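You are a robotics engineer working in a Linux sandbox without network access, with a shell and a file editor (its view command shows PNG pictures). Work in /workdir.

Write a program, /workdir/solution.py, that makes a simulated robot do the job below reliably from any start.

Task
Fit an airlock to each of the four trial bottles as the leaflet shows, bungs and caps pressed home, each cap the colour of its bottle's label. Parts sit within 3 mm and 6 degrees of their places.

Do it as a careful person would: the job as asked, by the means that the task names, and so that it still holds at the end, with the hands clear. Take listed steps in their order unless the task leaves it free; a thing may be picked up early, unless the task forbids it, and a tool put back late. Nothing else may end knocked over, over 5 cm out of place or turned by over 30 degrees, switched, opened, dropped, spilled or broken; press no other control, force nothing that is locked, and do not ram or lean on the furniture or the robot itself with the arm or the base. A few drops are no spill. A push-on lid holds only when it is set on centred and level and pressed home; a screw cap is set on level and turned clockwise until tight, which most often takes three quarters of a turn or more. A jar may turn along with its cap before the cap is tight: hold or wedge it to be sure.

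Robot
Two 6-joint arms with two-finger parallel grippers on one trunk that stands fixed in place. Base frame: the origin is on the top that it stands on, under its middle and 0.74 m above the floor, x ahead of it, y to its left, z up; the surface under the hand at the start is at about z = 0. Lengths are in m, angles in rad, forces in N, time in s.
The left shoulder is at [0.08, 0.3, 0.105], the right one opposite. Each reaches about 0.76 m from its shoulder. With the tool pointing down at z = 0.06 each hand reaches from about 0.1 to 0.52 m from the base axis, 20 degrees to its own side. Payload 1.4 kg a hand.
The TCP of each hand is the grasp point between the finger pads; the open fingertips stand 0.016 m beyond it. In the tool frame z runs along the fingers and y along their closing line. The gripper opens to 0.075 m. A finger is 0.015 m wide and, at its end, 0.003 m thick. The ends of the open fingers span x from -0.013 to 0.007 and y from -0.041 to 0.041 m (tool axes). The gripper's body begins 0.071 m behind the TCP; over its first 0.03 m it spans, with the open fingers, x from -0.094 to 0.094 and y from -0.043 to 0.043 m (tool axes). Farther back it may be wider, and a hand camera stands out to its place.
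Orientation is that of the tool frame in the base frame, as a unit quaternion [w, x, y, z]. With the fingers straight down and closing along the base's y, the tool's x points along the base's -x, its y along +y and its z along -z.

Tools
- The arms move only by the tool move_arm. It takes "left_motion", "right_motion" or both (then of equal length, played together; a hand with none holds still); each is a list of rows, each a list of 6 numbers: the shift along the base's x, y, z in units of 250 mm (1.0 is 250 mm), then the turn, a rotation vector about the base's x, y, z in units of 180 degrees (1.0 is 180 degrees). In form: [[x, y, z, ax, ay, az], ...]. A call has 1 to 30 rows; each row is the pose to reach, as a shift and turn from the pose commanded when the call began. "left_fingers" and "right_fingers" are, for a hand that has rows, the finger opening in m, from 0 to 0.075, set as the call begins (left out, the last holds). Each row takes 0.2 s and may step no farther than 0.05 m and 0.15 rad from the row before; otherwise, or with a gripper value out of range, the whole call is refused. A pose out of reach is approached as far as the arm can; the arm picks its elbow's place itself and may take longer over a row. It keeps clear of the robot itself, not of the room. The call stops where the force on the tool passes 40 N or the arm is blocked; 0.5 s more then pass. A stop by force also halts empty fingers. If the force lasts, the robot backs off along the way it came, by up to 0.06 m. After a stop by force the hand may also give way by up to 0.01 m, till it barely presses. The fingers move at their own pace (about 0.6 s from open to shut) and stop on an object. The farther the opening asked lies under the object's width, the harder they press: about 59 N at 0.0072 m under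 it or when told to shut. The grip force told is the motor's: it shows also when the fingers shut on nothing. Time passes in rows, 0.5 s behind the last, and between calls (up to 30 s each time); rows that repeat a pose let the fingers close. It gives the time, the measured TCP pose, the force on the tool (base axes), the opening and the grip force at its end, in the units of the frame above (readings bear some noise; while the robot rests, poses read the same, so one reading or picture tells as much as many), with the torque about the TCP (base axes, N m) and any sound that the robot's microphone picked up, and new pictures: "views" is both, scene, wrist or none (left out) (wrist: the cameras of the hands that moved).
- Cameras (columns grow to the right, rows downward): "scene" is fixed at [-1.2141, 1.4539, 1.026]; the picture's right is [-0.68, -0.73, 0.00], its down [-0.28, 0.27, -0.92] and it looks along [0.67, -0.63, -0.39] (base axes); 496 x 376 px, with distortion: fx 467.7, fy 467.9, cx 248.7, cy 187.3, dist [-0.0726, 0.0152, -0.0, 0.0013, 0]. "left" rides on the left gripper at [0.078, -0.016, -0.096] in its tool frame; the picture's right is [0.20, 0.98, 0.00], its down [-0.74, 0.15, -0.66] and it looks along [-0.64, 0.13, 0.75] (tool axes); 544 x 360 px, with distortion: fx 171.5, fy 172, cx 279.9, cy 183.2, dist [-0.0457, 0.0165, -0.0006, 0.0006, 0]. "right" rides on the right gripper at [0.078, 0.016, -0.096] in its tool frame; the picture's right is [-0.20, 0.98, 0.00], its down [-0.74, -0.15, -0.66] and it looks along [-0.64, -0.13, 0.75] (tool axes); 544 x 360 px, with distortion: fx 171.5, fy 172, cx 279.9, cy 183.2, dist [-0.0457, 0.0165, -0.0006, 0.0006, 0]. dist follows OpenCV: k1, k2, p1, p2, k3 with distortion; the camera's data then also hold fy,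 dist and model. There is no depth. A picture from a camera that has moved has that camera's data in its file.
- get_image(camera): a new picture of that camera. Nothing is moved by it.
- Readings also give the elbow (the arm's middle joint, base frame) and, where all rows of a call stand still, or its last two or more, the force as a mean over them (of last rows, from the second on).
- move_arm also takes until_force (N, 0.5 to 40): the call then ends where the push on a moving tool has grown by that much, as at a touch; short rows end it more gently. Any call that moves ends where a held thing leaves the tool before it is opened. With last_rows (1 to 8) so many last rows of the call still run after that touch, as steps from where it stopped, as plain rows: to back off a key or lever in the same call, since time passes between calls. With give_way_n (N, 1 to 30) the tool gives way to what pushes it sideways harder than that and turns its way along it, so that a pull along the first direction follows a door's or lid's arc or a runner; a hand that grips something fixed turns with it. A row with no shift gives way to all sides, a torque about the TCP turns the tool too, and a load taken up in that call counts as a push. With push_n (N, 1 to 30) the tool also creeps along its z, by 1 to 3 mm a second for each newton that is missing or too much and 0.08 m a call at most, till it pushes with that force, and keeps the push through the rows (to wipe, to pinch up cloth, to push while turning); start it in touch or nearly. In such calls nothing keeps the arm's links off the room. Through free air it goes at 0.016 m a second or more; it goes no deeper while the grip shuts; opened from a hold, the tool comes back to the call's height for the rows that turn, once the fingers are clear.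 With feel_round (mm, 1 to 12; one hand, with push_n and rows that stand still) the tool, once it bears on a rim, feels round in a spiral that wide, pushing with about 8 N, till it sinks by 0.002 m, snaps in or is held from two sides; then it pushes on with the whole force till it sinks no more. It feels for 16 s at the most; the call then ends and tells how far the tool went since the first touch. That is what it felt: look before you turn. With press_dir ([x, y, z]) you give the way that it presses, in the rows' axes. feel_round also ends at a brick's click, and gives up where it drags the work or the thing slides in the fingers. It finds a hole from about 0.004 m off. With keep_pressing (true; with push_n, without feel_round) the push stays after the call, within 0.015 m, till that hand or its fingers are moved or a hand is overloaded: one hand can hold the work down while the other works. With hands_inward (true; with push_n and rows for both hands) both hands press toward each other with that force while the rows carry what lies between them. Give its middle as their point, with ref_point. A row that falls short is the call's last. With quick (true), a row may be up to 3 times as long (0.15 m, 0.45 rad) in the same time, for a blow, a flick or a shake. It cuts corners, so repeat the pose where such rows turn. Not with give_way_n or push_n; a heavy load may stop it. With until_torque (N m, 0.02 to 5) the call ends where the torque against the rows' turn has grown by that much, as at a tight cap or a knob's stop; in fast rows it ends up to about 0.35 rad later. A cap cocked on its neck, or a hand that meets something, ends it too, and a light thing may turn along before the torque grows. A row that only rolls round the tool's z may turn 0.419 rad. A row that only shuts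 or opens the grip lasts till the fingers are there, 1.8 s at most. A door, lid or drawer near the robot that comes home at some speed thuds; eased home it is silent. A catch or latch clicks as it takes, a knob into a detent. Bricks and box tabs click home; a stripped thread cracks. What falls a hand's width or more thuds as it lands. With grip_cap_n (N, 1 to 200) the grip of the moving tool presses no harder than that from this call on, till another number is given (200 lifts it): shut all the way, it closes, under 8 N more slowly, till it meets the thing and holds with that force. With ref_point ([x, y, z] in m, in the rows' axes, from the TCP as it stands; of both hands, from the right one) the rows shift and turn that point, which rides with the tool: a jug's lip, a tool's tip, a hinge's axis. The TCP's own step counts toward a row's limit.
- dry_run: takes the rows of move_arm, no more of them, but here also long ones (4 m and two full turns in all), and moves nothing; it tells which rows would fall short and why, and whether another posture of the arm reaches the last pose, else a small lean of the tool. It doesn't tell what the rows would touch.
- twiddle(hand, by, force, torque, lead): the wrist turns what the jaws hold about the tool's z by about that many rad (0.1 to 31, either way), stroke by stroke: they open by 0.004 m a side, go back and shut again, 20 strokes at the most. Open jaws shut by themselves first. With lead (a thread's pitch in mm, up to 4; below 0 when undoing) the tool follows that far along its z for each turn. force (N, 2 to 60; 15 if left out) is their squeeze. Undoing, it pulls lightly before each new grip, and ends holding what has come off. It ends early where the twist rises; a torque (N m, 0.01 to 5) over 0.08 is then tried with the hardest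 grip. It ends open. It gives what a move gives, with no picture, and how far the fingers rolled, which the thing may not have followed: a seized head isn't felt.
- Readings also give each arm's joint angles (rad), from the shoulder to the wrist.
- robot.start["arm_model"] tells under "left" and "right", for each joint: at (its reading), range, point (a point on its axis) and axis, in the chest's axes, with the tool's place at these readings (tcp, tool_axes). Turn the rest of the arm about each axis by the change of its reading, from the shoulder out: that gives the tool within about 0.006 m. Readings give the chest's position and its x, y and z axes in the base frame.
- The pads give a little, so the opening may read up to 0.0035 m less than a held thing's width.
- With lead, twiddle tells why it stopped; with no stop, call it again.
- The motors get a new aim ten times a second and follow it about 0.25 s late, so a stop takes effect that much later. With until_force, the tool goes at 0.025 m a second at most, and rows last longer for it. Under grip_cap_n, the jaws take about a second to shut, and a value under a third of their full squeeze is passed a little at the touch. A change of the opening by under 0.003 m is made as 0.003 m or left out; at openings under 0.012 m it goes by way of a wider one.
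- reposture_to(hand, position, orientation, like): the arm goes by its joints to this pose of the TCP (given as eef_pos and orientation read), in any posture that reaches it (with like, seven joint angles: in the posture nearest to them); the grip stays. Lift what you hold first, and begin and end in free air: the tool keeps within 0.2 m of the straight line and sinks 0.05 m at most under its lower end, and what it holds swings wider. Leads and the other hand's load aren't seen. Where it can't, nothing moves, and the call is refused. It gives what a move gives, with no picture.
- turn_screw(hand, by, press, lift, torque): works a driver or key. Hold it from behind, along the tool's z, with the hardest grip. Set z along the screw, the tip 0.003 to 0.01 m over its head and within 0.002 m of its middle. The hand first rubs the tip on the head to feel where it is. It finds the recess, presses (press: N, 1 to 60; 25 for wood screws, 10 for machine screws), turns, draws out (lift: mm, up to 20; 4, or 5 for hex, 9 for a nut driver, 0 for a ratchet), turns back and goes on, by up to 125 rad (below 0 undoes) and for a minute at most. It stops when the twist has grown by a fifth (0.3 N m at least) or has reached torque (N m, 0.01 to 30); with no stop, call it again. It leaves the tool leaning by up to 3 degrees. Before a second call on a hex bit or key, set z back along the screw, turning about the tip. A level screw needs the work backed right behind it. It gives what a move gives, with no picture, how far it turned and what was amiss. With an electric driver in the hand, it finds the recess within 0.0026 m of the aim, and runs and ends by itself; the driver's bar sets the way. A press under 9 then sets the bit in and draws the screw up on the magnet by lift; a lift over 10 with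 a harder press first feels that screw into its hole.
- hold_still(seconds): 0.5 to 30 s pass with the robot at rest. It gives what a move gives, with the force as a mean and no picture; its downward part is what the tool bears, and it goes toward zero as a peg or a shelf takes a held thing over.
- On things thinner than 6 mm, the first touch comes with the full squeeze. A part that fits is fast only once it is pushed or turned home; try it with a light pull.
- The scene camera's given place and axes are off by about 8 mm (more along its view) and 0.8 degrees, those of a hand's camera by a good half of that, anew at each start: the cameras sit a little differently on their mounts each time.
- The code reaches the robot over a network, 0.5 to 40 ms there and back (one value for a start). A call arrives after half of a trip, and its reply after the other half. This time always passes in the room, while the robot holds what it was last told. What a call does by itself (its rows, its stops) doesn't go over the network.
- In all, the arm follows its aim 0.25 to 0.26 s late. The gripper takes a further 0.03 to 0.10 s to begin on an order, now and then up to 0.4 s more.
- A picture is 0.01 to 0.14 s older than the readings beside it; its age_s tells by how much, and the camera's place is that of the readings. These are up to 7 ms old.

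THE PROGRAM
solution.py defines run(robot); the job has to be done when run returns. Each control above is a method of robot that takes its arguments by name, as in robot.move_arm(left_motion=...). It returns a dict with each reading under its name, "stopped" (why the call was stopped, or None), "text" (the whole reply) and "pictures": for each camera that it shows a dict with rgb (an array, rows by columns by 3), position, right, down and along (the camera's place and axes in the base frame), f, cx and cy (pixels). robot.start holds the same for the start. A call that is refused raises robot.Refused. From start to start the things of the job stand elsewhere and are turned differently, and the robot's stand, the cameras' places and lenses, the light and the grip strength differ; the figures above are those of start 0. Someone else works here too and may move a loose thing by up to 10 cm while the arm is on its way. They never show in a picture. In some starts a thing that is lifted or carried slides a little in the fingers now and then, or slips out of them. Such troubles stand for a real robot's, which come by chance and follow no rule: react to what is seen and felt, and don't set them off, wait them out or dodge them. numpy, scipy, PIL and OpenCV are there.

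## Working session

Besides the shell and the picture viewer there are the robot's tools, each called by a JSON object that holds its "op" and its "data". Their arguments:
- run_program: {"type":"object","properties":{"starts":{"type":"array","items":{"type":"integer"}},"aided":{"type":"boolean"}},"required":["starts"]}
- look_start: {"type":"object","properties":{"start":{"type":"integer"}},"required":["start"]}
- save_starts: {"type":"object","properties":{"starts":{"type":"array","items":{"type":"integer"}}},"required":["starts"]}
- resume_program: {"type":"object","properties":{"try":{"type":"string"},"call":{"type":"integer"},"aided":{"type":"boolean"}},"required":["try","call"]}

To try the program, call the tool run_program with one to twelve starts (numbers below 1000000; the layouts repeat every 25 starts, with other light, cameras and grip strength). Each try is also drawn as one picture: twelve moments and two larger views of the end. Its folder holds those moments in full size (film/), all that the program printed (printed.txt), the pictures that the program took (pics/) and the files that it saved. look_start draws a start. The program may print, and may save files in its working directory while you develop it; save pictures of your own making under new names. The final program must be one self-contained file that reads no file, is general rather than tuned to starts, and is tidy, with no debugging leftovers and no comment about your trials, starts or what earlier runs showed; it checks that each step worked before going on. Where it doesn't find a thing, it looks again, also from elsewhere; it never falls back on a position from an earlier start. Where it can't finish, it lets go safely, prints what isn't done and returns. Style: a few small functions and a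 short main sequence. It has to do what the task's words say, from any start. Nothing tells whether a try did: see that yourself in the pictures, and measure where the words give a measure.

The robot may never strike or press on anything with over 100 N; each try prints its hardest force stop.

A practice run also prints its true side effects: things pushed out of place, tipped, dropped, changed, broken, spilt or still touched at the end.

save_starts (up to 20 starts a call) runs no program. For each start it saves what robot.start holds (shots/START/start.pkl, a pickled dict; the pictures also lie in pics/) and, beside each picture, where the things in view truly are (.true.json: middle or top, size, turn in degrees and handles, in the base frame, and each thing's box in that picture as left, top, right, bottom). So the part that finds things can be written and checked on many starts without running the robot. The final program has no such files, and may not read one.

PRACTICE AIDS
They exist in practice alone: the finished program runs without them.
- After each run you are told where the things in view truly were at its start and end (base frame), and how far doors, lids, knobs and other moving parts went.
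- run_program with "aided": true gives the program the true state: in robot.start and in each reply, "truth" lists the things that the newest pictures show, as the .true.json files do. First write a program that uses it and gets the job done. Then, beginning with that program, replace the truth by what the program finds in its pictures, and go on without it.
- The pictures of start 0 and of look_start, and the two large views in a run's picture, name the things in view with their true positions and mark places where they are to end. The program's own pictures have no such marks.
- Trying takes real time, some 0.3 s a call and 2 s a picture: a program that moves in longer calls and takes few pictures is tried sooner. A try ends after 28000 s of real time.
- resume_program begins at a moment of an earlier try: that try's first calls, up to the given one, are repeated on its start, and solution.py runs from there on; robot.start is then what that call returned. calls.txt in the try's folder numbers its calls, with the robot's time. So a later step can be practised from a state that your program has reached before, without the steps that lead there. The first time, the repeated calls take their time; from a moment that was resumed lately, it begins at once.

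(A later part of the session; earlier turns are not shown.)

```bash
cd /workdir; cat src/j_skills.py; cat src/l_main.py
```

```text
# ---------------------------------------------------------------------------- taking and putting down

SLIDE = np.array([0.004, 0.0012, 0.004, 0.07, 0.025, 0.07])     # how a part may lie off in the fingers
SWIVEL = SLIDE * [1, 1, 1, 1, 6, 1]                             # and how, once it has swivelled
FLEX = 0.0003                                                   # how far the links give, in m per N
HOPS = np.vstack([np.zeros(3), turn(np.radians([120, 300, 60, 240, 180, 0])[:, None] * UP)[:, 0]])
JIGGLE = np.array([[0.005 * np.cos(0.8 * i) * (i < 10), 0.005 * np.sin(0.8 * i) * (i < 10), -0.002 * min(i, 4)]
                   for i in range(12)])


def without_spin(old, new):
    """The new pose of a round part, turned about its axis to lie nearest to the old one."""
    angle = np.arccos(np.clip(old[:3, 2] @ new[:3, 2], -1, 1))
    about = unit(np.cross(old[:3, 2], new[:3, 2]) + 1e-7 * old[:3, 0])
    return nudged(old, np.r_[new[:3, 3] - old[:3, 3], angle * about])


def poses_near(pose):
    return nudged(pose, RANDOM.normal(0, 1, (16, 49, 6)) * [[[0.005, 0.005, 0, t, t, 0.15]] for t in [0, 0.2] * 8])


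def examine(bench, part, views):
    """Find out afresh how a loose part lies, adding views from other sides until that is clear."""
    old, scene = part.pose, Scene(bench.things(part))
    poses = np.concatenate([poses_near(old), rough_poses(part.kind, part.kind.bulk(old))])
    for _ in range(4):
        views = views + bench.look_at(part.place, part.axis if part.kind is CUP else UP, 0.15, part, views)
        if len(views) < 2:
            continue
        if refine(part, poses, views, scene, tether=5) < 0.27 * bench.strictness:
            bench.loose.remove(part)
            bench.not_there.append(Thing(part.shape, old))
            raise Trouble(f"the {part.kind.name} is not where it was seen", old[:3, 3])
        if part.kind is not CUP or turn_closed_end_up(part, views, scene) > 0.6:
            break
    part.pose, part.sure = without_spin(old, part.pose), True


def look_closely(bench, part, view):
    """Measure a loose part anew. Returns whether it lies just where it was thought to."""
    old, others = part.pose, bench.things(part)
    rival = refine(copy(part), rough_poses(part.kind, part.kind.bulk(old)), [view], Scene(others), tether=10)
    if refine(part, poses_near(old), [view], Scene(others), tether=10) > max(0.4, rival - 0.025):
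        snap_to_edges(part, view, others)
        part.pose = without_spin(old, part.pose)
    else:
        part.pose = old
        examine(bench, part, [view])
    return length(part.place - old[:3, 3]) < 0.006 and part.axis @ old[:3, 2] > 0.985


def take(bench, move):
    """Pick the part up. Returns False, with nothing touched, if a close look calls for a new plan."""
    arm, part = move.arm, move.part
    if not part.sure:
        examine(bench, part, [])
        return False
    above = arm.model.joints(shifted(part.pose @ move.grasp, LIFT * UP))
    bench.park(arm.other)
    arm.set_fingers(2 * (move.radius + ROOM))
    bench.go(arm, above)
    if not look_closely(bench, part, bench.look(arm)):
        return False
    tool = part.pose @ move.grasp
    if length(arm.joints - above) > 0.15:
        bench.go(arm, above)
    arm.glide(shifted(tool, 0.004 * UP))
    if arm.tool[2, 3] > tool[2, 3] + 0.012:
        bench.loose.remove(part)
        raise arm.held_up(arm.joints, "the fingers came down on something")
    arm.settle(tool, tolerance=0.001)
    bench.loose.remove(part)
    part.taken_from = part.pose
    arm.grab(part, move.radius)
    if not arm.holds():
        raise Trouble(f"the fingers did not get the {part.kind.name}")
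    arm.glide(shifted(arm.tool, LIFT * UP))
    return True


def easiest(bench, arm, choices, force=0):
    """The easiest goal for the held part, turned any way about its axis, from the first choice that is in reach."""
    for goals in choices:
        goals = (goals[..., None, :, :] @ frame(np.zeros(3), turn(YAWS[:, None] * UP))).reshape(-1, 4, 4)
        ease = comfort(arm, goals @ inverse(arm.grip), arm.radius, Scene(bench.things()), force)
        if ease.any():
            return goals[ease.argmax()]
    raise Trouble(f"the {arm.load.kind.name} lies badly in the fingers")


def let_go(bench, arm, pose, parts):
    arm.set_fingers(2 * (arm.radius + ROOM))
    arm.load.pose = pose
    parts.append(arm.load)
    arm.load = None
    arm.glide(shifted(arm.tool, 0.015 * UP))
    bench.back_off(arm)


def set_down(bench, arm, goals):
    """Let the held part go at one of the goals, a little over it if need be, or else where it was taken from."""
    goal = easiest(bench, arm, [shifted(goals, rise * UP) for rise in (0, 0.004, 0.01, 0.025)] + [arm.load.taken_from])
    bench.go(arm, arm.tool_joints(shifted(goal, LIFT * UP)))
    arm.glide(goal @ inverse(arm.grip), pace=0.008)
    arm.load.sure = arm.load.kind in (CUP, CAP)
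    let_go(bench, arm, goal, bench.loose)


# ---------------------------------------------------------------------------- fitting


def rough_grip(arm, tool, views, slide):
    """The grip that fits the views best, should the part have slid or swivelled between the fingers."""
    slides = np.mgrid[-2:2.1:0.33, 0:1, -2:2.1:0.33, 0:1, -3:3.1:0.3, 0:1].reshape(6, -1).T
    grips = nudged(arm.grip, slides * slide)
    scores = edge_match(arm.load, tool @ grips, views)
    return grips[np.argmax(scores - 0.025 * length(slides))]


def fit_grip(bench, arm, tool, views, slide):
    """Fit the grip to the views, together with how far each camera strays from where it is thought to be.

    Returns how well it fits, the grip, and the tool's true pose.
    """
    part, axes, pick = arm.load, np.kron(np.eye(2), tool[:3, :3]), np.eye(len(views) + 1)
    part.pose, views = tool @ rough_grip(arm, tool, views, slide), [copy(view) for view in views]
    poses, pivot, state = np.array([each.pose for each in [part] + views]), frame(part.place), np.zeros((len(pick), 6))
    trust = block_diag(axes @ np.diag(slide ** -2) @ axes.T, *[np.diag(STRAY ** -2)] * len(views))
    for reach in (6, 4, 3, 2, 2):
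        scene, weight, pull = Scene(bench.things() + [part]), trust, -trust @ state.ravel()
        for view, own in zip(views, pick[1:]):
            for things, mix in ((bench.landmarks(), -own), ([part], pick[0] + pick[1] - own)):
                more = softened(*edge_evidence(view, things, scene, reach, pivot[:3, 3]), PLAY / 2)
                weight, pull = weight + np.kron(np.outer(mix, mix), more[0]), pull + np.kron(mix, more[1])
        state += np.linalg.solve(weight, pull).reshape(-1, 6)
        slid, *strays = nudged(pivot, state) @ inverse(pivot)
        for each, pose in zip([part] + views, ([strays[0] @ slid] + strays) @ poses):
            each.pose = pose
    grip = without_spin(arm.grip, inverse(tool) @ slid @ poses[0])
    return sum(share_on_edges(view, [part], scene) for view in views), grip, strays[0] @ tool


def find_in_hand(bench, arm, views):
    """Measure the grip in the holding hand's view and others. A swivel is believed only where they show it clearly.

    Returns how well the part fits the views, and the motion from where the hand is thought to be to where it is.
    """
    views[0].pose, scene = arm.tool @ arm.model.mount, Scene(bench.things() + arm.held())
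    for view in views:
        lock_on(view, bench.landmarks(), scene)
    tool = views[0].pose @ inverse(arm.model.mount)
    for view in views[1:]:
        arm.blank_out(view, tool)
    plain, swivelled = (fit_grip(bench, arm, tool, views, slide) for slide in (SLIDE, SWIVEL))
    score, arm.grip, tool = swivelled if swivelled[0] > plain[0] + 0.15 else plain
    return score / len(views), tool @ inverse(arm.tool)


def over_rim(arm, goal):
    """The goal; for a cup, which falls the last of its way, at the height where the fingertips just clear the body."""
    tips = carry(goal @ inverse(arm.grip), FINGERTIP)[:, 2].min()
    return shifted(goal, (MOUTH_HEIGHT + 0.0028 - tips) * UP) if arm.load.kind is CUP else goal


def line_up(bench, arm, goal):
    """Hold the part over the goal and look at it with both hands. Returns the goal as this arm has to aim for it."""
    kind, from_aside = arm.load.kind, []
    for attempt in range(5):
        goal, tip, axis = easiest(bench, arm, [over_rim(arm, goal)], kind.push), arm.tip(), arm.grip[:3, 2]
        bench.go(arm, arm.tool_joints(shifted(goal, (kind.entry + 0.018) * UP)))
        arm.settle(shifted(goal @ inverse(arm.grip), (kind.entry + 0.009) * UP), tip, tolerance=0.002)
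        from_aside = bench.look_at(carry(arm.tool, tip[None])[0], arm.tool[:3, 1], 0.15, earlier=from_aside)
        if not from_aside and attempt < 2:
            arm.shunned.append(arm.joints)
            continue
        score, stray = find_in_hand(bench, arm, [bench.look(arm)] + from_aside)
        if score > 0.3 * bench.strictness and length(arm.tip() - tip) < 0.006 and arm.grip[:3, 2] @ axis > 0.995:
            return inverse(stray) @ over_rim(arm, goal)
    raise Trouble(f"the {kind.name} does not lie in the fingers as it should")


def slide_in(arm, goal):
    """Lower the part to the goal, jiggling a bung or body that sticks. If it stands on a rim, lift it and say so."""
    kind, tool = arm.load.kind, goal @ inverse(arm.grip)
    arm.settle(shifted(tool, (kind.entry + 0.004) * UP), arm.tip())
    clear = shifted(arm.aim, 0.008 * UP)
    first = shifted(arm.tool, (tool[2, 3] + max(kind.entry - 0.014, 0.001) - arm.tool[2, 3]) * UP)
    for aim, allowed in ((first, kind.entry - 0.006), (shifted(tool, 0.001 * UP), kind.slack)):
        arm.glide(aim, pace=0.0025 if kind is CAP else 0.006)
        if kind in (BUNG, BODY) and arm.held()[0].place[2] > goal[2, 3] + allowed:
            arm.move(shifted(arm.aim, JIGGLE))
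        if arm.held()[0].place[2] > goal[2, 3] + allowed:
            arm.move_by(step_between(arm.aim, clear), pace=0.006)
            return False
    return True


def press_home(arm, goal):
    """Press ever harder until the part snaps in, or a body is down, then let the arm unbend.

    Returns whether it is home.
    """
    start, point, kind = arm.aim, arm.held()[0].place, arm.load.kind
    for force in np.arange(10, 1.4 * kind.push, 5):
        able = "snap" in arm.heard or arm.press(joints_for(start), point, force)
        height = arm.held()[0].place[2] + FLEX * force
        home = "snap" in arm.heard or kind is BODY and height < goal[2, 3] + 0.003
        if home or not able:
            break
    arm.press(joints_for(shifted(start, min(height - point[2], 0) * UP)), point, 0)
    return home


def grip_anew(arm, goal):
    """Let a part settle in its seat and take a fresh hold of it, with the fingertips well above the seat's rim."""
    part, arm.load = arm.load, None
    arm.set_fingers(2 * arm.radius + ROOM)
    part.pose = goal
    rise = goal[2, 3] + part.kind.grips[0, 0] + 0.001 - carry(arm.tool, FINGERTIP)[:, 2].min()
    arm.settle(shifted(arm.tool, rise * UP), tolerance=0.001)
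    arm.grab(part, arm.radius)


def drop_in(arm, goal):
    """Centre a cup and let it fall. Returns whether it has gone down, so that the fingers now close on nothing."""
    arm.settle(goal @ inverse(arm.grip), arm.tip(), tolerance=0.0004)
    cup, arm.load = arm.held()[0], None
    arm.set_fingers(2 * arm.radius + 0.003)
    arm.glide(shifted(arm.tool, 0.006 * UP))
    arm.grab(cup, arm.radius)
    return not arm.holds()


def bring_home(arm, goal):
    """Drop a cup in; press the other parts, with a fresh hold if need be. Returns whether it worked."""
    if arm.load.kind is CUP:
        return drop_in(arm, goal)
    if press_home(arm, goal):
        return True
    grip_anew(arm, goal)
    return press_home(arm, goal)


def start_over(bench, arm, goal):
    """A cap that misses may jolt the cup. Put the cap back, to be taken afresh, and centre the cup again."""
    arm.load.misses += 1
    bench.back_off(arm)
    set_down(bench, arm, arm.load.taken_from)
    centre_cup(bench, bench.fitted_at(goal[:3, 3])[BODY])


def insert(bench, arm, goal):
    """Fit the held part. A cup that does not go down, or a cap that does not even go in, must be upside down."""
    kind, went_in = arm.load.kind, False
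    for hops in (HOPS[:1], HOPS, 1.5 * HOPS):
        aim, arm.heard = line_up(bench, arm, goal), ""
        if any(slide_in(arm, shifted(aim, kind.hop * hop)) for hop in hops):
            if bring_home(arm, aim):
                return let_go(bench, arm, goal, bench.fitted)
            bench.back_off(arm)
            went_in = True
        if kind is CAP and arm.load.misses < 2:
            return start_over(bench, arm, goal)
    if kind is CUP or kind is CAP and not went_in:
        arm.grip = arm.grip @ frame(np.zeros(3), turn([np.pi, 0, 0]))
    raise Trouble(f"the {kind.name} does not go home")
# ---------------------------------------------------------------------------- the job


def in_seat(part, necks):
    beside, above = length((part.place - necks)[:, :2]).min(), part.place[2] - NECK_HEIGHT - part.kind.seat
    return beside < 0.01 and -0.02 < above < part.kind.entry - 0.005


def empty_hands(bench):
    """Get both hands clear and empty; what sticks in its seat stays there. Returns a part that has slipped out."""
    lost = None
    for arm in bench.arms:
        if arm.load and not arm.holds():
            lost = arm.held()[0]
            arm.set_fingers(2 * (arm.radius + ROOM))
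            arm.load = None
        bench.back_off(arm)
        if arm.load and in_seat(arm.held()[0], bench.rack.necks):
            let_go(bench, arm, arm.load.pose, bench.fitted)
    for arm in bench.arms:
        if arm.load:
            bench.park(arm.other)
            set_down(bench, arm, spare_poses(bench, arm.held()[0]))
    return lost


def recover(bench, near):
    """Empty the hands and find all parts again. A cup that slipped out over a body may have fallen into place."""
    lost = empty_hands(bench)
    if lost:
        near, stack = lost.place, bench.fitted_at(lost.place)
        if lost.kind is CUP and list(stack) == [BUNG, BODY] and cup_offset(bench, stack[BODY]) is not None:
            lost.pose = shifted(stack[BUNG].pose, CUP.seat * UP)
            bench.fitted.append(lost)
    bench.search(near * [1, 1, 0] + 0.045 * UP)


def fetch(bench, colour, goal):
    """Fit a part of this colour at the goal, or else make one move toward that."""
    parts = [part for part in bench.loose if part.colour == colour]
    if not parts:
        raise Trouble("the next part is nowhere in sight")
    move = plan(bench, parts, goal)
    if take(bench, move):
        if move.goal is goal:
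            insert(bench, move.arm, goal)
        else:
            set_down(bench, move.arm, move.goal)


def fit(bench, kind, colour, neck):
    """Fit one part at a neck and check it, trying again after any trouble. Returns whether it is there."""
    goal, near = frame(neck + kind.seat * UP), neck if any(arm.load for arm in bench.arms) else None
    for arm in bench.arms:
        arm.shunned.clear()
    for _ in range(18):
        if sum(arm.knocks for arm in bench.arms) > 4:
            break
        try:
            if near is not None:
                recover(bench, near)
            stack, near = bench.fitted_at(neck), None
            if kind not in stack:
                fetch(bench, colour, goal)
                continue
            if kind is BODY:
                confirm(bench, stack[BODY])
            if kind is CUP:
                centre_cup(bench, stack[BODY])
            break
        except Trouble as trouble:
            print(trouble)
            near = trouble.place
    return kind in bench.fitted_at(neck)


def fit_each(bench, kind, bottles):
    """Fit a part of one kind to each of the bottles. Returns those where it did not work."""
    return [(label, neck) for label, neck in bottles if not fit(bench, kind, label if kind is CAP else kind.name, neck)]


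def clear_off(bench):
    """Put down whatever is still held and take both hands away."""
    for arm in bench.arms * 3:
        with suppress(Trouble):
            empty_hands(bench)
            bench.park(arm)


def run(robot):
    bench = Bench(robot)
    labels = bench.survey()
    bottles = list(zip(labels, bench.rack.necks))[::-1]
    bench.search(BLOCK.place + 0.05 * UP)
    for kind in (BUNG, BODY, CUP, CAP):
        failed = fit_each(bench, kind, bottles)
        fit_each(bench, kind, failed)
        bottles = [(label, neck) for label, neck in bottles if kind in bench.fitted_at(neck)]
    clear_off(bench)
    for label, neck in zip(labels, bench.rack.necks):
        if lacking := [kind.name for kind in (BUNG, BODY, CUP, CAP) if kind not in bench.fitted_at(neck)]:
            print(f"Not done: the {label} bottle lacks its {', '.join(lacking)}.")
```

```bash
cd /workdir; cat src/e_arms.py; cat src/i_bench.py
```

```text
# ---------------------------------------------------------------------------- the arms

WIDE_OPEN = 0.075
FINGER = np.array([[7, 0, 11], [-6, 0, 11], [7, 3, 11], [-6, 3, 11], [7, 0, -80], [7, 28, -62], [7, 28, -82],
                   [-58, 0, -40], [-90, 0, -60], [-90, 28, -80]]) / 1000
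PALM = np.array([[x, y, z] for x in (-94, 7) for y in (-46, 46) for z in (-66, -140)]) / 1000

# Balls (x, y, z, radius) that cover a finger, the rest of the hand, and the upper arm, forearm and wrist.
FINGER_BALLS = np.array([[4, 1, 11, 3], [-4, 1, 11, 3], [2, 3, 2, 5], [-9, 3, 1, 5], [0, 6, -11, 7], [-17, 6, -12, 7],
                         [-3, 9, -26, 11], [-28, 8, -27, 11], [-8, 14, -48, 17], [-44, 14, -52, 18],
                         [-76, 14, -69, 20], [-8, 14, -72, 18]]) / 1000
HAND_BALLS = np.array([[-18, 24, -82, 27], [-18, -24, -82, 27], [-68, 24, -82, 29], [-68, -24, -82, 29],
                       [-44, 0, -120, 37], [-44, 0, -166, 38], [5, 0, -124, 11], [30, 0, -121, 12],
                       [55, 0, -118, 17]]) / 1000
LINK_BALLS = {1: np.array([[0, 0, 190, 45], [0, 0, 264, 58]]) / 1000,
              2: np.array([[-50, 0, 50, 50], [-60, 0, 100, 40], [-60, 0, 150, 40], [-60, 0, 200, 40]]) / 1000,
              3: np.array([[0, 0, 0, 47], [-66, 0, 74, 44], [-40, 0, 30, 38]]) / 1000}
CAMERA_BALL = np.array([0, 0, -0.018, 0.021])
STIFFNESS = np.array([70, 70, 70, 9, 9, 9])     # of the joints, in N m per rad
BACKLASH = np.array([0.0017, 0, 0, 0, 0, 0])    # how far a joint that bears no weight trails its motor
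FOOT = Scene([Thing(cone(0, 0.118, 0.056) + box(0.038, 0.101, 0, 0.06), np.eye(4))])
UPPER_ARM = Scene([Thing(cone(0, 0.264, 0.033), np.eye(4))])


class Trouble(Exception):
    """A step did not go as planned, near this place."""

    def __init__(self, what, place=BLOCK.place):
        super().__init__(what)
        self.place = place


def eased(count):
    share = np.arange(1, count + 1) / count
    return share * share * (3 - 2 * share)


def as_far_as(path, row, short):
    """The aim on a path of rows at which the robot stopped, given how far short of which row that was."""
    step = step_between(path[row - 1], path[row])
    return nudged(path[row - 1], step * ramp(short, length(step[:3]) + 1e-6, 0))


class Arm:
    """One arm: its readings, what it holds, and its moves, all in true poses in the board's frame."""

    def __init__(self, robot, side):
        self.robot, self.side, self.other, self.table_colour = robot, side, None, None
        self.shunned = []       # joint angles that have lately not done for the arm
        self.knocks = 0         # how often it has run into something
        self.load, self.grip, self.radius, self.heard = None, None, 0, ""
        self.foot = np.array([*robot.start["arm_model"][side]["point"][0][:2], 0])
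        self.joints = np.zeros(6)
        self.take(robot.start)
        self.aim = self.reading
        picture = robot.start["pictures"][side]
        axes = Rotation.from_matrix(np.transpose([picture[k] for k in ("right", "down", "along")])).as_matrix()
        self.model = Calibration(frame(self.foot), inverse(self.reading) @ frame(picture["position"] - self.foot, axes))

    def take(self, reply):
        rotation = Rotation.from_quat(np.roll(reply[self.side + "_orientation"], -1)).as_matrix()
        self.reading = frame(np.array(reply[self.side + "_eef_pos"]) - self.foot, rotation)
        motors, self.opening = joints_for(self.reading), reply[self.side + "_gripper_width"]
        self.joints = self.joints.clip(motors - BACKLASH, motors + BACKLASH)

    @property
    def tool(self):
        return self.model.tool(self.joints)

    def send(self, aims, fingers=None, **options):
        """Play aims, given as the arm would read them. Returns why it stopped, if it did."""
        if fingers is not None:
            options[self.side + "_fingers"] = float(np.clip(fingers, 0, WIDE_OPEN))
        for first in range(0, len(aims), 30):
            path = np.array([self.aim, *aims[first:first + 30]])
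            rows = step_between(self.aim, path[1:]) / np.repeat([0.25, np.pi], 3)
            try:
                reply = self.robot.move_arm(**{self.side + "_motion": rows.tolist()}, **options)
            except self.robot.Refused as refusal:
                return str(refusal)
            self.take(reply)
            self.other.take(reply)
            self.aim, self.heard = path[-1], self.heard + str(reply.get("heard", ""))
            if reply["stopped"]:
                self.aim = self.reading
                return reply["stopped"]
            if short := re.search(r"out of reach.*?row (\d+): (.*?); short by ([\d.]+) m", reply["text"]):
                self.aim = as_far_as(path, int(short[1]), float(short[3]))
                return short[2]
            if self.load and fingers is None and not self.holds():
                return f"the {self.load.kind.name} has slipped"

    def swing(self, joints, **options):
        """Go straight in joint space."""
        start = joints_for(self.aim)
        samples = tool_at(start + np.linspace(0, 1, 21)[:, None] * (joints - start))
        steps = step_between(samples[:-1], samples[1:])
        count = int(30 * max(length(steps[:, :3]).max() / 0.04, length(steps[:, 3:]).max() / 0.13)) + 1
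        aims = tool_at(start + np.append(eased(count), 1)[:, None] * (joints - start))
        stopped = self.send(aims, **options)
        miss = step_between(self.aim, self.reading)
        self.aim = nudged(self.aim, 0.5 * miss)
        if stopped or length(miss[:3]) > 0.02 or length(miss[3:]) > 0.1:
            self.aim = self.reading
            raise self.held_up(joints, stopped or "it fell short")

    def move(self, aims):
        stopped = self.send(aims)
        if stopped:
            raise self.held_up(self.joints, stopped)

    def held_up(self, joints, why):
        """The trouble to report. The posture is shunned from now on, unless it is only that the load slipped."""
        if not self.load or self.holds():
            self.shunned.append(joints)
            self.knocks += why.startswith("stopped")
        return Trouble(f"the {self.side} arm was held up: {why}", self.tool[:3, 3])

    def step_to(self, tool):
        joints = self.model.joints(tool)
        if joint_slack(joints) < -0.03:
            raise Trouble(f"the {self.side} arm cannot reach that far")
        return step_between(tool_at(self.joints), tool_at(joints))

    def move_by(self, step, pace=0.012):
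        count = int(1.5 * max(length(step[:3]) / pace, length(step[3:]) / 0.1)) + 1
        self.move(nudged(self.aim, np.append(eased(count), 1)[:, None] * step))

    def glide(self, tool, pace=0.012):
        """Go straight to a pose nearby, making up for what the arm misses its aim by at present."""
        self.move_by(self.step_to(tool), pace)

    def settle(self, tool, point=np.zeros(3), tolerance=0.0005):
        """Bring a point of the hand right over its place. Friction repeats itself if the hand comes from above."""
        for attempt in range(14):
            miss = carry(tool, point[None])[0] - carry(self.tool, point[None])[0]
            if attempt and length(miss * [1, 1, 0.4]) < tolerance * (1 + 0.06 * attempt):
                return
            step = self.step_to(tool if attempt < 2 else shifted(self.tool, miss.clip(-0.002, 0.002)))
            aim = nudged(self.aim, step * (0.7 if attempt else 1))
            self.move(shifted(aim, np.array([[0.005], [0.005], [0.0025], [0], [0]]) * UP))

    def bent(self, joints, point, force):
        """The aim that makes the soft joints, at these angles, press the point straight down."""
        links = self.model.links(joints)[..., :6, :, :]
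        axes = (links[..., :3, :3] @ AXES[..., None])[..., 0]
        return joints - force * np.cross(axes, point[..., None, :] - links[..., :3, 3])[..., 2] / STIFFNESS

    def press(self, joints, point, force):
        """Returns whether the arm could build up the force."""
        start, end = joints_for(self.aim), self.bent(joints, point, force)
        count = int(np.abs(end - start).max() / 0.03) + 2
        return not self.send(tool_at(start + np.append(eased(count), 1)[:, None] * (end - start)))

    def set_fingers(self, opening, **options):
        self.send([self.aim] * 2, opening, **options)

    def grab(self, part, radius):
        """Close the fingers on a part where it has this radius."""
        self.send([self.aim] * 7, fingers=0, grip_cap_n=part.kind.squeeze)
        self.load, self.grip, self.radius = part, inverse(self.tool) @ part.pose, radius
        self.grip[1, 3] = 0

    def holds(self):
        return -0.009 < self.opening - 2 * self.radius < 0.004 and self.opening > 0.003

    def tip(self):
        """The held part's lower end, in the tool's frame."""
        return self.grip[:3, 3] - self.load.kind.half_length * self.grip[:3, 2]

    def tool_joints(self, pose):
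        """The joint angles that bring the held part to a pose."""
        return self.model.joints(pose @ inverse(self.grip))

    def look(self):
        picture = self.robot.get_image(camera=self.side)["pictures"][self.side]
        view = View(picture, self.joints, self.model.camera(self.joints), self.table_colour)
        self.blank_out(view, self.tool)
        return view

    def blank_out(self, view, tool):
        """Mark what this hand, at that pose, covers in a view."""
        for corners in (PALM, *((FINGER + [0, self.opening / 2, 0]) * [1, side, 1] for side in (1, -1))):
            hull = cv2.convexHull(view.project(carry(tool, corners)).round().astype(np.int32))
            cv2.fillConvexPoly(view.free, hull, 0)
            cv2.polylines(view.free, [hull], True, 0, 4)

    def held(self):
        """The part in the fingers, if any, at its present pose."""
        if self.load:
            self.load.pose = self.tool @ self.grip
        return [self.load] if self.load else []

    def balls(self, links, opening):
        """Centres and radii of balls that cover the arm, given the frames of its links."""
        finger = FINGER_BALLS + [0, opening / 2, 0, 0]
        camera = np.append(carry(self.model.mount, CAMERA_BALL[None, :3]), CAMERA_BALL[3])
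        hand = np.vstack([finger, finger * [1, -1, 1, 1], HAND_BALLS, camera])
        groups = {**LINK_BALLS, 6: hand}
        centres = np.concatenate([carry(links[..., i, :, :], group[:, :3]) for i, group in groups.items()], -2)
        return centres, np.concatenate([group[:, 3] for group in groups.values()])

    def readiness(self, joints):
        """From 0 to 1: how far joint angles are from the arm's limits, from those that it shuns,
        and from a stretched elbow or a wrist bent far aside, where its readings are least true.
        """
        apart = length(joints[..., None, :] - np.reshape(self.shunned, (-1, 6))).min(-1, initial=1)
        accuracy = ramp(joints[..., 2], 0.45, 0.95) * ramp(np.abs(joints[..., 4]), 1.55, 0.85)
        return ramp(joint_slack(joints), 0.03, 0.2) * ramp(apart, 0.1, 0.5) * accuracy

    def own_room(self, joints, opening):
        """How far the wrist and the hand keep from this arm's foot and upper arm, as the robot reckons it."""
        links, first = link_frames(joints), len(LINK_BALLS[1]) + len(LINK_BALLS[2])
        centres, radii = self.balls(links, opening)
        centres, radii = centres[..., first:, :], radii[first:]
        beside_arm = carry(inverse(links[..., 1, :, :]), centres)
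        return np.minimum(FOOT.gaps(centres, radii), UPPER_ARM.gaps(beside_arm, radii)).min(-1)

    def clearance(self, joints, scene):
        """The least distance of the arm and its load from the scene and from the arm itself."""
        gaps = scene.gaps(*self.balls(self.model.links(joints), self.opening)).min(-1)
        gaps = np.minimum(gaps, self.own_room(joints, self.opening) + 0.008)
        if self.load:
            balls, poses = self.load.kind.balls, self.model.tool(joints) @ self.grip
            gaps = np.minimum(gaps, scene.gaps(carry(poses, balls[:, :3]), balls[:, 3]).min(-1))
        return gaps

    def as_thing(self):
        centres, radii = self.balls(self.model.links(self.joints), self.opening)
        return Thing(Shape(np.c_[centres, np.outer(radii, [1, 1, 0.85]), np.ones(len(radii))], []), np.eye(4))
# ---------------------------------------------------------------------------- the bench

SEARCH_PLACES = [np.array([x, y, 0.02]) for x in (-0.19, 0.08) for y in (-0.42, -0.26, -0.09, 0.09, 0.26, 0.42)]
ROUND_ABOUT = 0.012 * np.vstack([np.zeros(3), np.eye(3), -np.eye(3)])


class Bench:
    """What is known of the arms, the furniture and the parts."""

    def __init__(self, robot):
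        self.arms = left, right = Arm(robot, "left"), Arm(robot, "right")
        left.other, right.other = right, left
        self.fixtures, self.loose, self.fitted, self.not_there = list(FURNITURE), [], [], []
        self.rack = None
        self.backdrops = [WALLS]    # what pale parts are hard to make out against
        self.strictness = 1.0       # lowered whenever a whole search fails

    def survey(self):
        """Calibrate both arms and find the rack, the leaflet and the parts. Returns the colours of the labels."""
        rounds = {arm: look_round(arm) for arm in self.arms}
        self.rack = find_rack(rounds)
        self.fixtures += self.rack.things
        views, scene = sum(rounds.values(), []), Scene(self.fixtures)
        for arm in self.arms:
            self.take_bearings(arm, rounds[arm], scene)
        self.backdrops.append(find_leaflet(views, scene))
        self.fixtures.append(self.backdrops[-1])
        for _ in range(2):
            self.find_missing(views)
        return read_labels(self.rack.necks, views, scene)

    def take_bearings(self, arm, views, scene):
        arm.model.fit(views, self.landmarks(), scene, [9, 6, 4, 3, 2, 2])
        arm.table_colour = table_colour(views, scene)
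        for view in views:
            view.table_colour = arm.table_colour
        foot = arm.model.foot[:3, 3] * [1, 1, 0]
        self.fixtures.append(Thing(cone(0, 0.15, 0.055) + box(0.045, 0.105, 0, 0.025), frame(foot)))
        self.fixtures.append(Thing(cone(0, 0.9, 0.04), frame(foot - arm.foot)))

    def things(self, *but):
        """All that stands on the table."""
        return self.fixtures + [part for part in self.loose + self.fitted if part not in but]

    def around(self, arm, *but):
        """All that an arm has to keep clear of."""
        return self.things(*but) + [arm.other.as_thing()]

    def landmarks(self):
        return BOARD + self.rack.marks + [part for part in self.fitted if part.kind in (BUNG, BODY)]

    def fitted_at(self, place):
        """The parts that are fitted to the bottle under a place, by kind."""
        return {part.kind: part for part in self.fitted if length((part.place - place)[:2]) < 0.02}

    def missing(self):
        wanted = list(ALL_PARTS)
        for part in self.loose + self.fitted + [arm.load for arm in self.arms if arm.load]:
            wanted.remove((part.kind, part.colour))
        return wanted

    def find_missing(self, views):
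        found = find_parts(self.missing(), views, self.things() + self.not_there, 0.33 * self.strictness)
        for part in found:
            if part.kind is CUP:
                part.sure = turn_closed_end_up(part, views, Scene(self.things())) > 1 and part.axis[2] > 0.9
        self.loose += found

    def search(self, near):
        """Look over the table, from a place outward, until no part is missing."""
        views = []
        for place in [near] + sorted(SEARCH_PLACES, key=lambda place: length(place - near)):
            if not self.missing():
                return
            views += self.look_at(place, UP, 0.22)
            if len(views) > 1:
                self.find_missing(views)
        self.not_there, self.strictness = [], max(0.85 * self.strictness, 0.6)

    def go(self, arm, joints):
        """Bring the arm to these joint angles, after the other arm has made way if it must."""
        if joint_slack(joints) < -0.03:
            raise Trouble(f"the {arm.side} arm cannot reach that far")
        line = np.linspace(arm.joints, joints, 12)[1:]
        crowded = arm.clearance(line, Scene([arm.other.as_thing()])).min() < 0.015
        stops = [] if crowded else route(arm, joints, Scene(self.around(arm)))
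        if not stops:
            self.park(arm.other)
            stops = route(arm, joints, Scene(self.around(arm)))
        if not stops:
            raise arm.held_up(joints, "there is no free way")
        follow(arm, stops)

    def way_to_rest(self, arm):
        return route(arm, posture(arm, REST), Scene(self.around(arm)))

    def park(self, arm):
        """Take the arm to its rest. If its way is barred, the other arm goes first."""
        stops = self.way_to_rest(arm)
        if not stops:
            follow(arm.other, self.way_to_rest(arm.other))
        follow(arm, stops or self.way_to_rest(arm))

    def back_off(self, arm):
        """Draw the hand out straight: upward with a load, else on the line that gets it clear soonest."""
        tool, share = arm.tool, np.linspace(0, 1, 5)[:, None]
        ways = np.vstack([UP] if arm.load else [share * UP - (1 - share) * tool[:3, 2], tool[:3, 0], tool[:3, 0] + UP])
        lines = shifted(tool, unit(ways)[:, None] * np.arange(0, 0.08, 0.005)[:, None])
        joints = arm.model.joints(lines)
        room = arm.clearance(joints, Scene(self.around(arm)))
        room = np.where(joint_slack(joints) > 0, room.clip(None, 0.019), -0.02)
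        best = np.argmax(room.sum(1) + 10 * room[:, 1:9].min(1))
        if room[best].argmax():
            arm.glide(lines[best, room[best].argmax()])

    def look(self, arm):
        view = arm.look()
        held = [part for each in self.arms for part in each.held()]
        arm.model.fit([view], self.landmarks(), Scene(self.around(arm) + held), [4, 3, 2, 2])
        return view

    def viewpoint(self, arm, place, axis, distance, subject, earlier):
        """A merit and joint angles for a clear view of a place: slanting down, about along the axis,
        and from another side than the earlier views.
        """
        ways, rolls = unit(RANDOM.normal(0, 1, (8000, 3)) + UP), RANDOM.uniform(-np.pi, np.pi, (8000, 1))
        cameras = frame_along(place + ways * distance * RANDOM.uniform(0.9, 1.7, (8000, 1)), -ways)
        cameras[:, :3, :3] @= turn(rolls * UP) @ turn([-0.45, 0, 0])
        joints = np.vstack([arm.joints, arm.model.joints(cameras @ inverse(arm.model.mount))])
        joints = joints[arm.readiness(joints) > 0.5]
        cameras = arm.model.camera(joints)
        sight, travel = cameras[:, :3, 3] - place, length(joints - arm.joints)
        aside = unit(carry(inverse(cameras), place[None])[:, 0]) - [0, -0.435, 0.9]
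        merit = (ramp(length(aside * [0.5, 1, 1]), 0.22, 0.12)
                 * ramp(np.abs(unit(sight) @ axis), 0.1, 0.75) * ramp(np.abs(unit(sight)[:, 2] - 0.6), 0.6, 0.15)
                 * ramp(np.abs(length(sight) - distance), 0.35, 0.02) * ramp(travel, 12, 0))
        for view in earlier:
            merit *= 0.1 + 0.9 * ramp(length(unit(sight) - unit(view.eye - place)), 0.15, 0.8)
        best, screens = np.argsort(-merit)[:600], Scene(self.around(arm, subject))
        scene = Scene(self.around(arm) + [Thing(arm.other.as_thing().shape, frame(-LIFT * UP))])
        merit = merit[best] * ramp(arm.clearance(joints[best], scene), 0.02, 0.03)
        merit *= np.mean([~screens.hides(point, cameras[best, :3, 3]) for point in place + ROUND_ABOUT], 0) ** 2
        merit *= 1 - 0.6 * Scene(self.backdrops).hides(place, place - sight[best] * place[2] / sight[best, 2:])
        return merit.max(), joints[best[merit.argmax()]]

    def nearer_first(self, place):
        return sorted(self.arms, key=lambda arm: length(arm.model.foot[:3, 3] - place))

    def look_at(self, place, axis, distance, subject=None, earlier=()):
        """A picture of a place by the nearer empty hand that can get a good one, if any can."""
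        for arm, avoided in itertools.product(self.nearer_first(place), (earlier, earlier, ())):
            merit, joints = (0, None) if arm.load else self.viewpoint(arm, place, axis, distance, subject, avoided)
            if merit > 0.04:
                with suppress(Trouble):
                    follow(arm, route(arm, joints, Scene(self.around(arm))))
                    return [self.look(arm)]
        return []
```

```bash
cd /workdir; cat tmp/skew.py; cat tmp/marg.py; cat dev/pool.py; cat tmp/why.py; ps aux | grep marg | head; cat src/b_shapes.py
```

```text
from pool import *
C=calibrations(); k=int(sys.argv[1]); at=np.array(eval(sys.argv[2]))/1000
B=layout(k); p=min(B.loose,key=lambda p:length((p.place+B.origin)[:2]-at)); B.loose=[p]
G,_=grasps(p.kind)
for c in C[::-17]:
    calibrate(B,c); scene=Scene(B.things(p)); row=[]
    for sk in (-30,-20,-10,0,10,20,30):
        S=frame(np.zeros(3),turn(np.radians(sk)*UP))
        E=np.array([[comfort(a,t@S,r,scene).max() for t,r in zip(p.pose@G,p.kind.grips[:,1])] for a in B.arms]); i=np.unravel_index(E.argmax(),E.shape)
        row.append(f'{E.max():.2f}{"LR"[i[0]]}{i[1]}')
    print(c[0][-3:],*row,flush=True)
from pool import *
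from multiprocessing import Pool
C=calibrations()
def job(k):
    B=layout(k); parts=list(B.loose); out=[]; n0=len(B.fixtures)
    for p in parts:
        B.loose=[p]; E=[]
        for i,c in enumerate(C[::-3]):
            calibrate(B,c); E.append(Stop(B,p,p.pose).ease.max())
            if i==1 and min(E)>.6 or i==7 and min(E)>.3: break
        else: out.append(f'{k} {p.colour} {(p.place+B.origin)*1000} zero {np.mean(np.array(E)==0):.2f} q {np.percentile(E,[0,5,25,50]).round(3).tolist()}')
    assert len(B.fixtures)==n0,(n0,len(B.fixtures))
    return out
if __name__=='__main__':
    print(len(C))
    with Pool(1,maxtasksperchild=1) as P:
        for o in P.imap(job,range(7,25)):
            for l in o: print(l,flush=True)
"layouts and calibrations of earlier runs, to be combined offline"
from lib import *
exec(open('dev/tail_log.py').read())
def first_cp(run):
    c=sorted(int(f.split('cp')[-1][:-4]) for f in glob.glob(f'runs/{run}/cp*')); return c[0] if c and c[0]<75 else None
def origin_of(B):
    m=np.mean([a.foot-a.model.foot[:3,3] for a in B.arms],0)
    return np.array([min((.305,.355),key=lambda x:abs(x-m[0])),min((-.1,-.05,0,.05,.1),key=lambda y:abs(y-m[1])),0])
RUNS=[r for r in sorted(os.listdir('runs')) if r[:3] in('029','032','036','037','038','044','071','073','075') and first_cp(r)]
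def calibrations():
    if not os.path.exists('tmp/cals.pkl'):
        out=[]
        for r in RUNS:
            B,_=restore(None,r,first_cp(r)); o=origin_of(B)
            out.append((r,o,[(shifted(a.model.rough_foot,o),a.model.rough_mount,a.model.errors,a.foot) for a in B.arms]))
        pickle.dump(out,open('tmp/cals.pkl','wb'))
    return pickle.load(open('tmp/cals.pkl','rb'))
def layout(k):
    r=[r for r in RUNS if int(r.split('start')[1])%25==k][-1]; B,_=restore(None,r,first_cp(r)); B.origin=origin_of(B)
    B.plain=[f for f in B.fixtures if f.place[0]+B.origin[0]>.13 or f in (MAT,TABLE,BLOCK)]
    return B
def calibrate(B,cal):
    B.fixtures=list(B.plain)
    for a,(f,m,e,foot) in zip(B.arms,cal[2]):
        a.model.rough_foot,a.model.rough_mount,a.model.errors,a.foot,a.shunned=shifted(f,-B.origin),m,e,foot,[]
        p=a.model.foot[:3,3]*[1,1,0]
        B.fixtures+=[Thing(cone(0,0.15,0.055)+box(0.045,0.105,0,0.025),frame(p)),Thing(cone(0,0.9,0.04),frame(p-a.foot))]
from pool import *
C=calibrations(); k=int(sys.argv[1]); at=np.array(eval(sys.argv[2]))/1000
B=layout(k); p=min(B.loose,key=lambda p:length((p.place+B.origin)[:2]-at)); B.loose=[p]; print((p.place+B.origin)*1000,p.axis)
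G,_=grasps(p.kind); pit=np.degrees(np.tile(PITCHES,3))
for c in C[::-12]:
    calibrate(B,c); scene=Scene(B.things(p))
    for arm in B.arms:
        best=None
        for gi,(tools,radius) in enumerate(zip(p.pose@G,p.kind.grips[:,1])):
            J=arm.model.joints(shifted(tools[...,None,:,:],np.linspace(0,LIFT,3)[:,None]*UP))
            sl=joint_slack(J).min(-1); ok=(sl>-.05)&(np.abs(tools[...,2,1])<.8)
            if not ok.any(): continue
            ce,ra=arm.balls(arm.model.links(J[ok]),2*(radius+ROOM)); g=scene.gaps(ce,ra); rel=(g/np.clip(.5*ra,.002,.012))
            own=arm.own_room(J[ok],2*(radius+ROOM)).min(1)
            F=np.c_[(sl[ok]-.03)/.17,(J[ok][...,2].min(1)-.45)/.5,(1.55-np.abs(J[ok][...,4]).max(1))/.7,(rel.min((1,2))-.2),(own-.002)/.016]
            i=F.min(1).argmax()
            if best is None or F[i].min()>best[0]: best=(F[i].min(),f'grip {gi} pitch {pit[np.argwhere(ok)[i][0]]:.0f} F {F[i].round(2).tolist()} ball {rel[i].min(0).argmin()} q {J[ok][i][0].round(2).tolist()}')
        print(c[0][-3:],arm.side,best and best[1])
agent     5720  0.0  0.0   7696  3212 ?        S    13:18   0:00 timeout 3000 python3 tmp/marg.py
agent     5846  0.0  0.0   4320  2644 ?        S    13:20   0:00 grep marg
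# ---------------------------------------------------------------------------- shapes


class Shape:
    """Solids (centre, half sizes, round or not) and edge samples (point, direction, two face normals)."""

    def __init__(self, solids, edges):
        self.solids = np.reshape(solids, (-1, 7)).astype(float)
        self.edges = np.reshape(edges, (-1, 4, 3)).astype(float)

    def __add__(self, other):
        return Shape(np.vstack([self.solids, other.solids]), np.vstack([self.edges, other.edges]))


def box(half_x, half_y, bottom, top, x=0.0, y=0.0):
    centre = np.array([x, y, (bottom + top) / 2])
    half, edges = np.array([half_x, half_y, (top - bottom) / 2]), []
    for i in range(3):
        along, a, b = np.roll(np.eye(3), i, 0)
        steps = np.arange(0.002 - half @ along, half @ along, 0.006)
        edges += [[centre + half * (u + v) + t * along, along, u, v] for u in (a, -a) for v in (b, -b) for t in steps]
    return Shape([*centre, *half, 0], edges)


def cone(bottom, top, bottom_radius, top_radius=None, sides=40):
    top_radius = top_radius or bottom_radius

    def spoke(i):
        return np.array([np.cos(2 * np.pi * i / sides), np.sin(2 * np.pi * i / sides), 0])

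    def face(i):
        return unit(spoke(i) * (top - bottom) + UP * (bottom_radius - top_radius))

    edges = []
    for i in range(sides):
        low, high = bottom_radius * spoke(i) + bottom * UP, top_radius * spoke(i) + top * UP
        around = np.cross(UP, spoke(i))
        edges += [[low, around, face(i), -UP], [high, around, face(i), UP]]
        edges += [[low + t * unit(high - low), unit(high - low), face(i - 0.5), face(i + 0.5)]
                  for t in np.arange(0.001, length(high - low), 0.0025 if top_radius > 0.005 else 0.001)]
    radius = (bottom_radius + top_radius) / 2
    return Shape([0, 0, (bottom + top) / 2, radius, radius, (top - bottom) / 2, 1], edges)


class Thing:
    """A shape at a pose, with the name of the colour that it shows."""

    def __init__(self, shape, pose, colour=None):
        self.shape, self.pose, self.colour = shape, pose, colour

    @property
    def place(self):
        return self.pose[:3, 3]

    @property
    def axis(self):
        return self.pose[:3, 2]

    def contour(self, eye):
        """Where its surface turns away from the eye: points, their directions and outward normals."""
        edges = self.shape.edges @ self.pose[:3, :3].T
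        sight = edges[:, 0] + self.place - eye
        on = (dot(edges[:, 2], sight) > 0) != (dot(edges[:, 3], sight) > 0)
        edges, outward = edges[on], unit(np.cross(edges[on, 1], sight[on]))
        return eye + sight[on], edges[:, 1], outward * np.sign(dot(outward, edges[:, 2] + edges[:, 3]))[:, None]


class Scene:
    """The solids of some things, for distances and lines of sight."""

    def __init__(self, things):
        self.inward = inverse(np.concatenate([t.pose @ frame(t.shape.solids[:, :3]) for t in things]))
        solids = np.concatenate([t.shape.solids for t in things])
        self.half, self.round = solids[:, 3:6], solids[:, 6] > 0

    def gaps(self, centres, radii=0.0):
        """Each ball's distance from the nearest solid: negative for an overlap, 0.03 at the most."""
        flat, radii = centres.reshape(-1, 3), np.broadcast_to(radii, centres.shape[:-1]).ravel()
        nearest = radii + 0.03
        for inward, half, is_round in zip(self.inward, self.half, self.round):
            local = np.abs(inward[:3, :3] @ flat.T + inward[:3, 3:])
            near = np.nonzero((local - half[:, None]).max(0) < nearest)[0]
            beyond = local[:, near].T - half
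            if is_round:
                beyond = np.c_[np.hypot(*local[:2, near]) - half[0], beyond[:, 2]]
            gap = length(np.maximum(beyond, 0)) + np.minimum(beyond.max(1), 0)
            nearest[near] = np.minimum(nearest[near], gap)
        return (nearest - radii).reshape(centres.shape[:-1])

    def hides(self, eye, points):
        """Which points lie behind a solid, seen from the eye."""
        start = carry(self.inward, eye[None])
        way, half = carry(self.inward, points) - start + 1e-9, self.half[:, None] - 0.0012
        first, last = (-start - np.sign(way) * half) / way, (-start + np.sign(way) * half) / way
        square = dot(way[..., :2], way[..., :2])
        middle = -dot(start[..., :2], way[..., :2]) / square
        chord = middle ** 2 - (dot(start[..., :2], start[..., :2]) - half[..., 0] ** 2) / square
        chord = np.sign(chord) * np.sqrt(np.abs(chord))
        first[self.round, :, :2] = (middle - chord)[self.round, :, None]
        last[self.round, :, :2] = (middle + chord)[self.round, :, None]
        return (np.maximum(first.max(-1), 0) < np.minimum(last.min(-1), 1)).any(0)


# ---------------------------------------------------------------------------- the workplace
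# Places are in the board's frame: from the middle of the mat, on the table, x away from the robot.

MAT_HALF, MAT_TOP = np.array([0.16, 0.38]), 0.009
BLOCK_HALF, BLOCK_TOP = 0.049, 0.036
LEAFLET_HALF = 0.209
NECK_HEIGHT = 0.146
RACK_BERTH = frame([-0.06, 0, 0])

MAT = Thing(box(*MAT_HALF, 0, MAT_TOP), np.eye(4), "not wood")
BLOCK = Thing(box(BLOCK_HALF, BLOCK_HALF, MAT_TOP, BLOCK_TOP), frame([0.075, 0.26, 0]), "wood")
TABLE = Thing(box(1, 1, -0.2, 0), np.eye(4))
WALLS = Thing(box(0.2, 1, 0, 1, x=0.57) + box(1, 0.2, 0, 1, y=-0.85), np.eye(4))
LEAFLET = Thing(box(0.07, LEAFLET_HALF + 0.002, 0, 0.305, x=0.07), frame([0.178, 0, 0], turn([0, 0.53, 0])))
BOARD = [MAT, BLOCK]
FURNITURE = BOARD + [TABLE, WALLS]


class Rack:
    """The rack and its bottles at a pose. Its marks are the parts with edges fit to measure by, the boards first."""

    def __init__(self, pose):
        self.pose = pose
        self.necks = carry(pose, np.array([[0, y, NECK_HEIGHT] for y in (0.12, 0.04, -0.04, -0.12)]))
        self.marks = [Thing(box(0.046, 0.175, MAT_TOP, 0.021) + box(0.028, 0.175, 0.114, 0.122), pose, "wood"),
                      *(Thing(cone(-0.021, 0, 0.018), frame(neck), "not wood") for neck in self.necks)]
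        bottles = [Thing(cone(-0.125, -0.04, 0.034), frame(neck)) for neck in self.necks]
        posts = [Thing(cone(0.02, 0.127, 0.007), pose @ frame([0, y, 0])) for y in (-0.165, 0.165)]
        self.things = self.marks + bottles + posts
```

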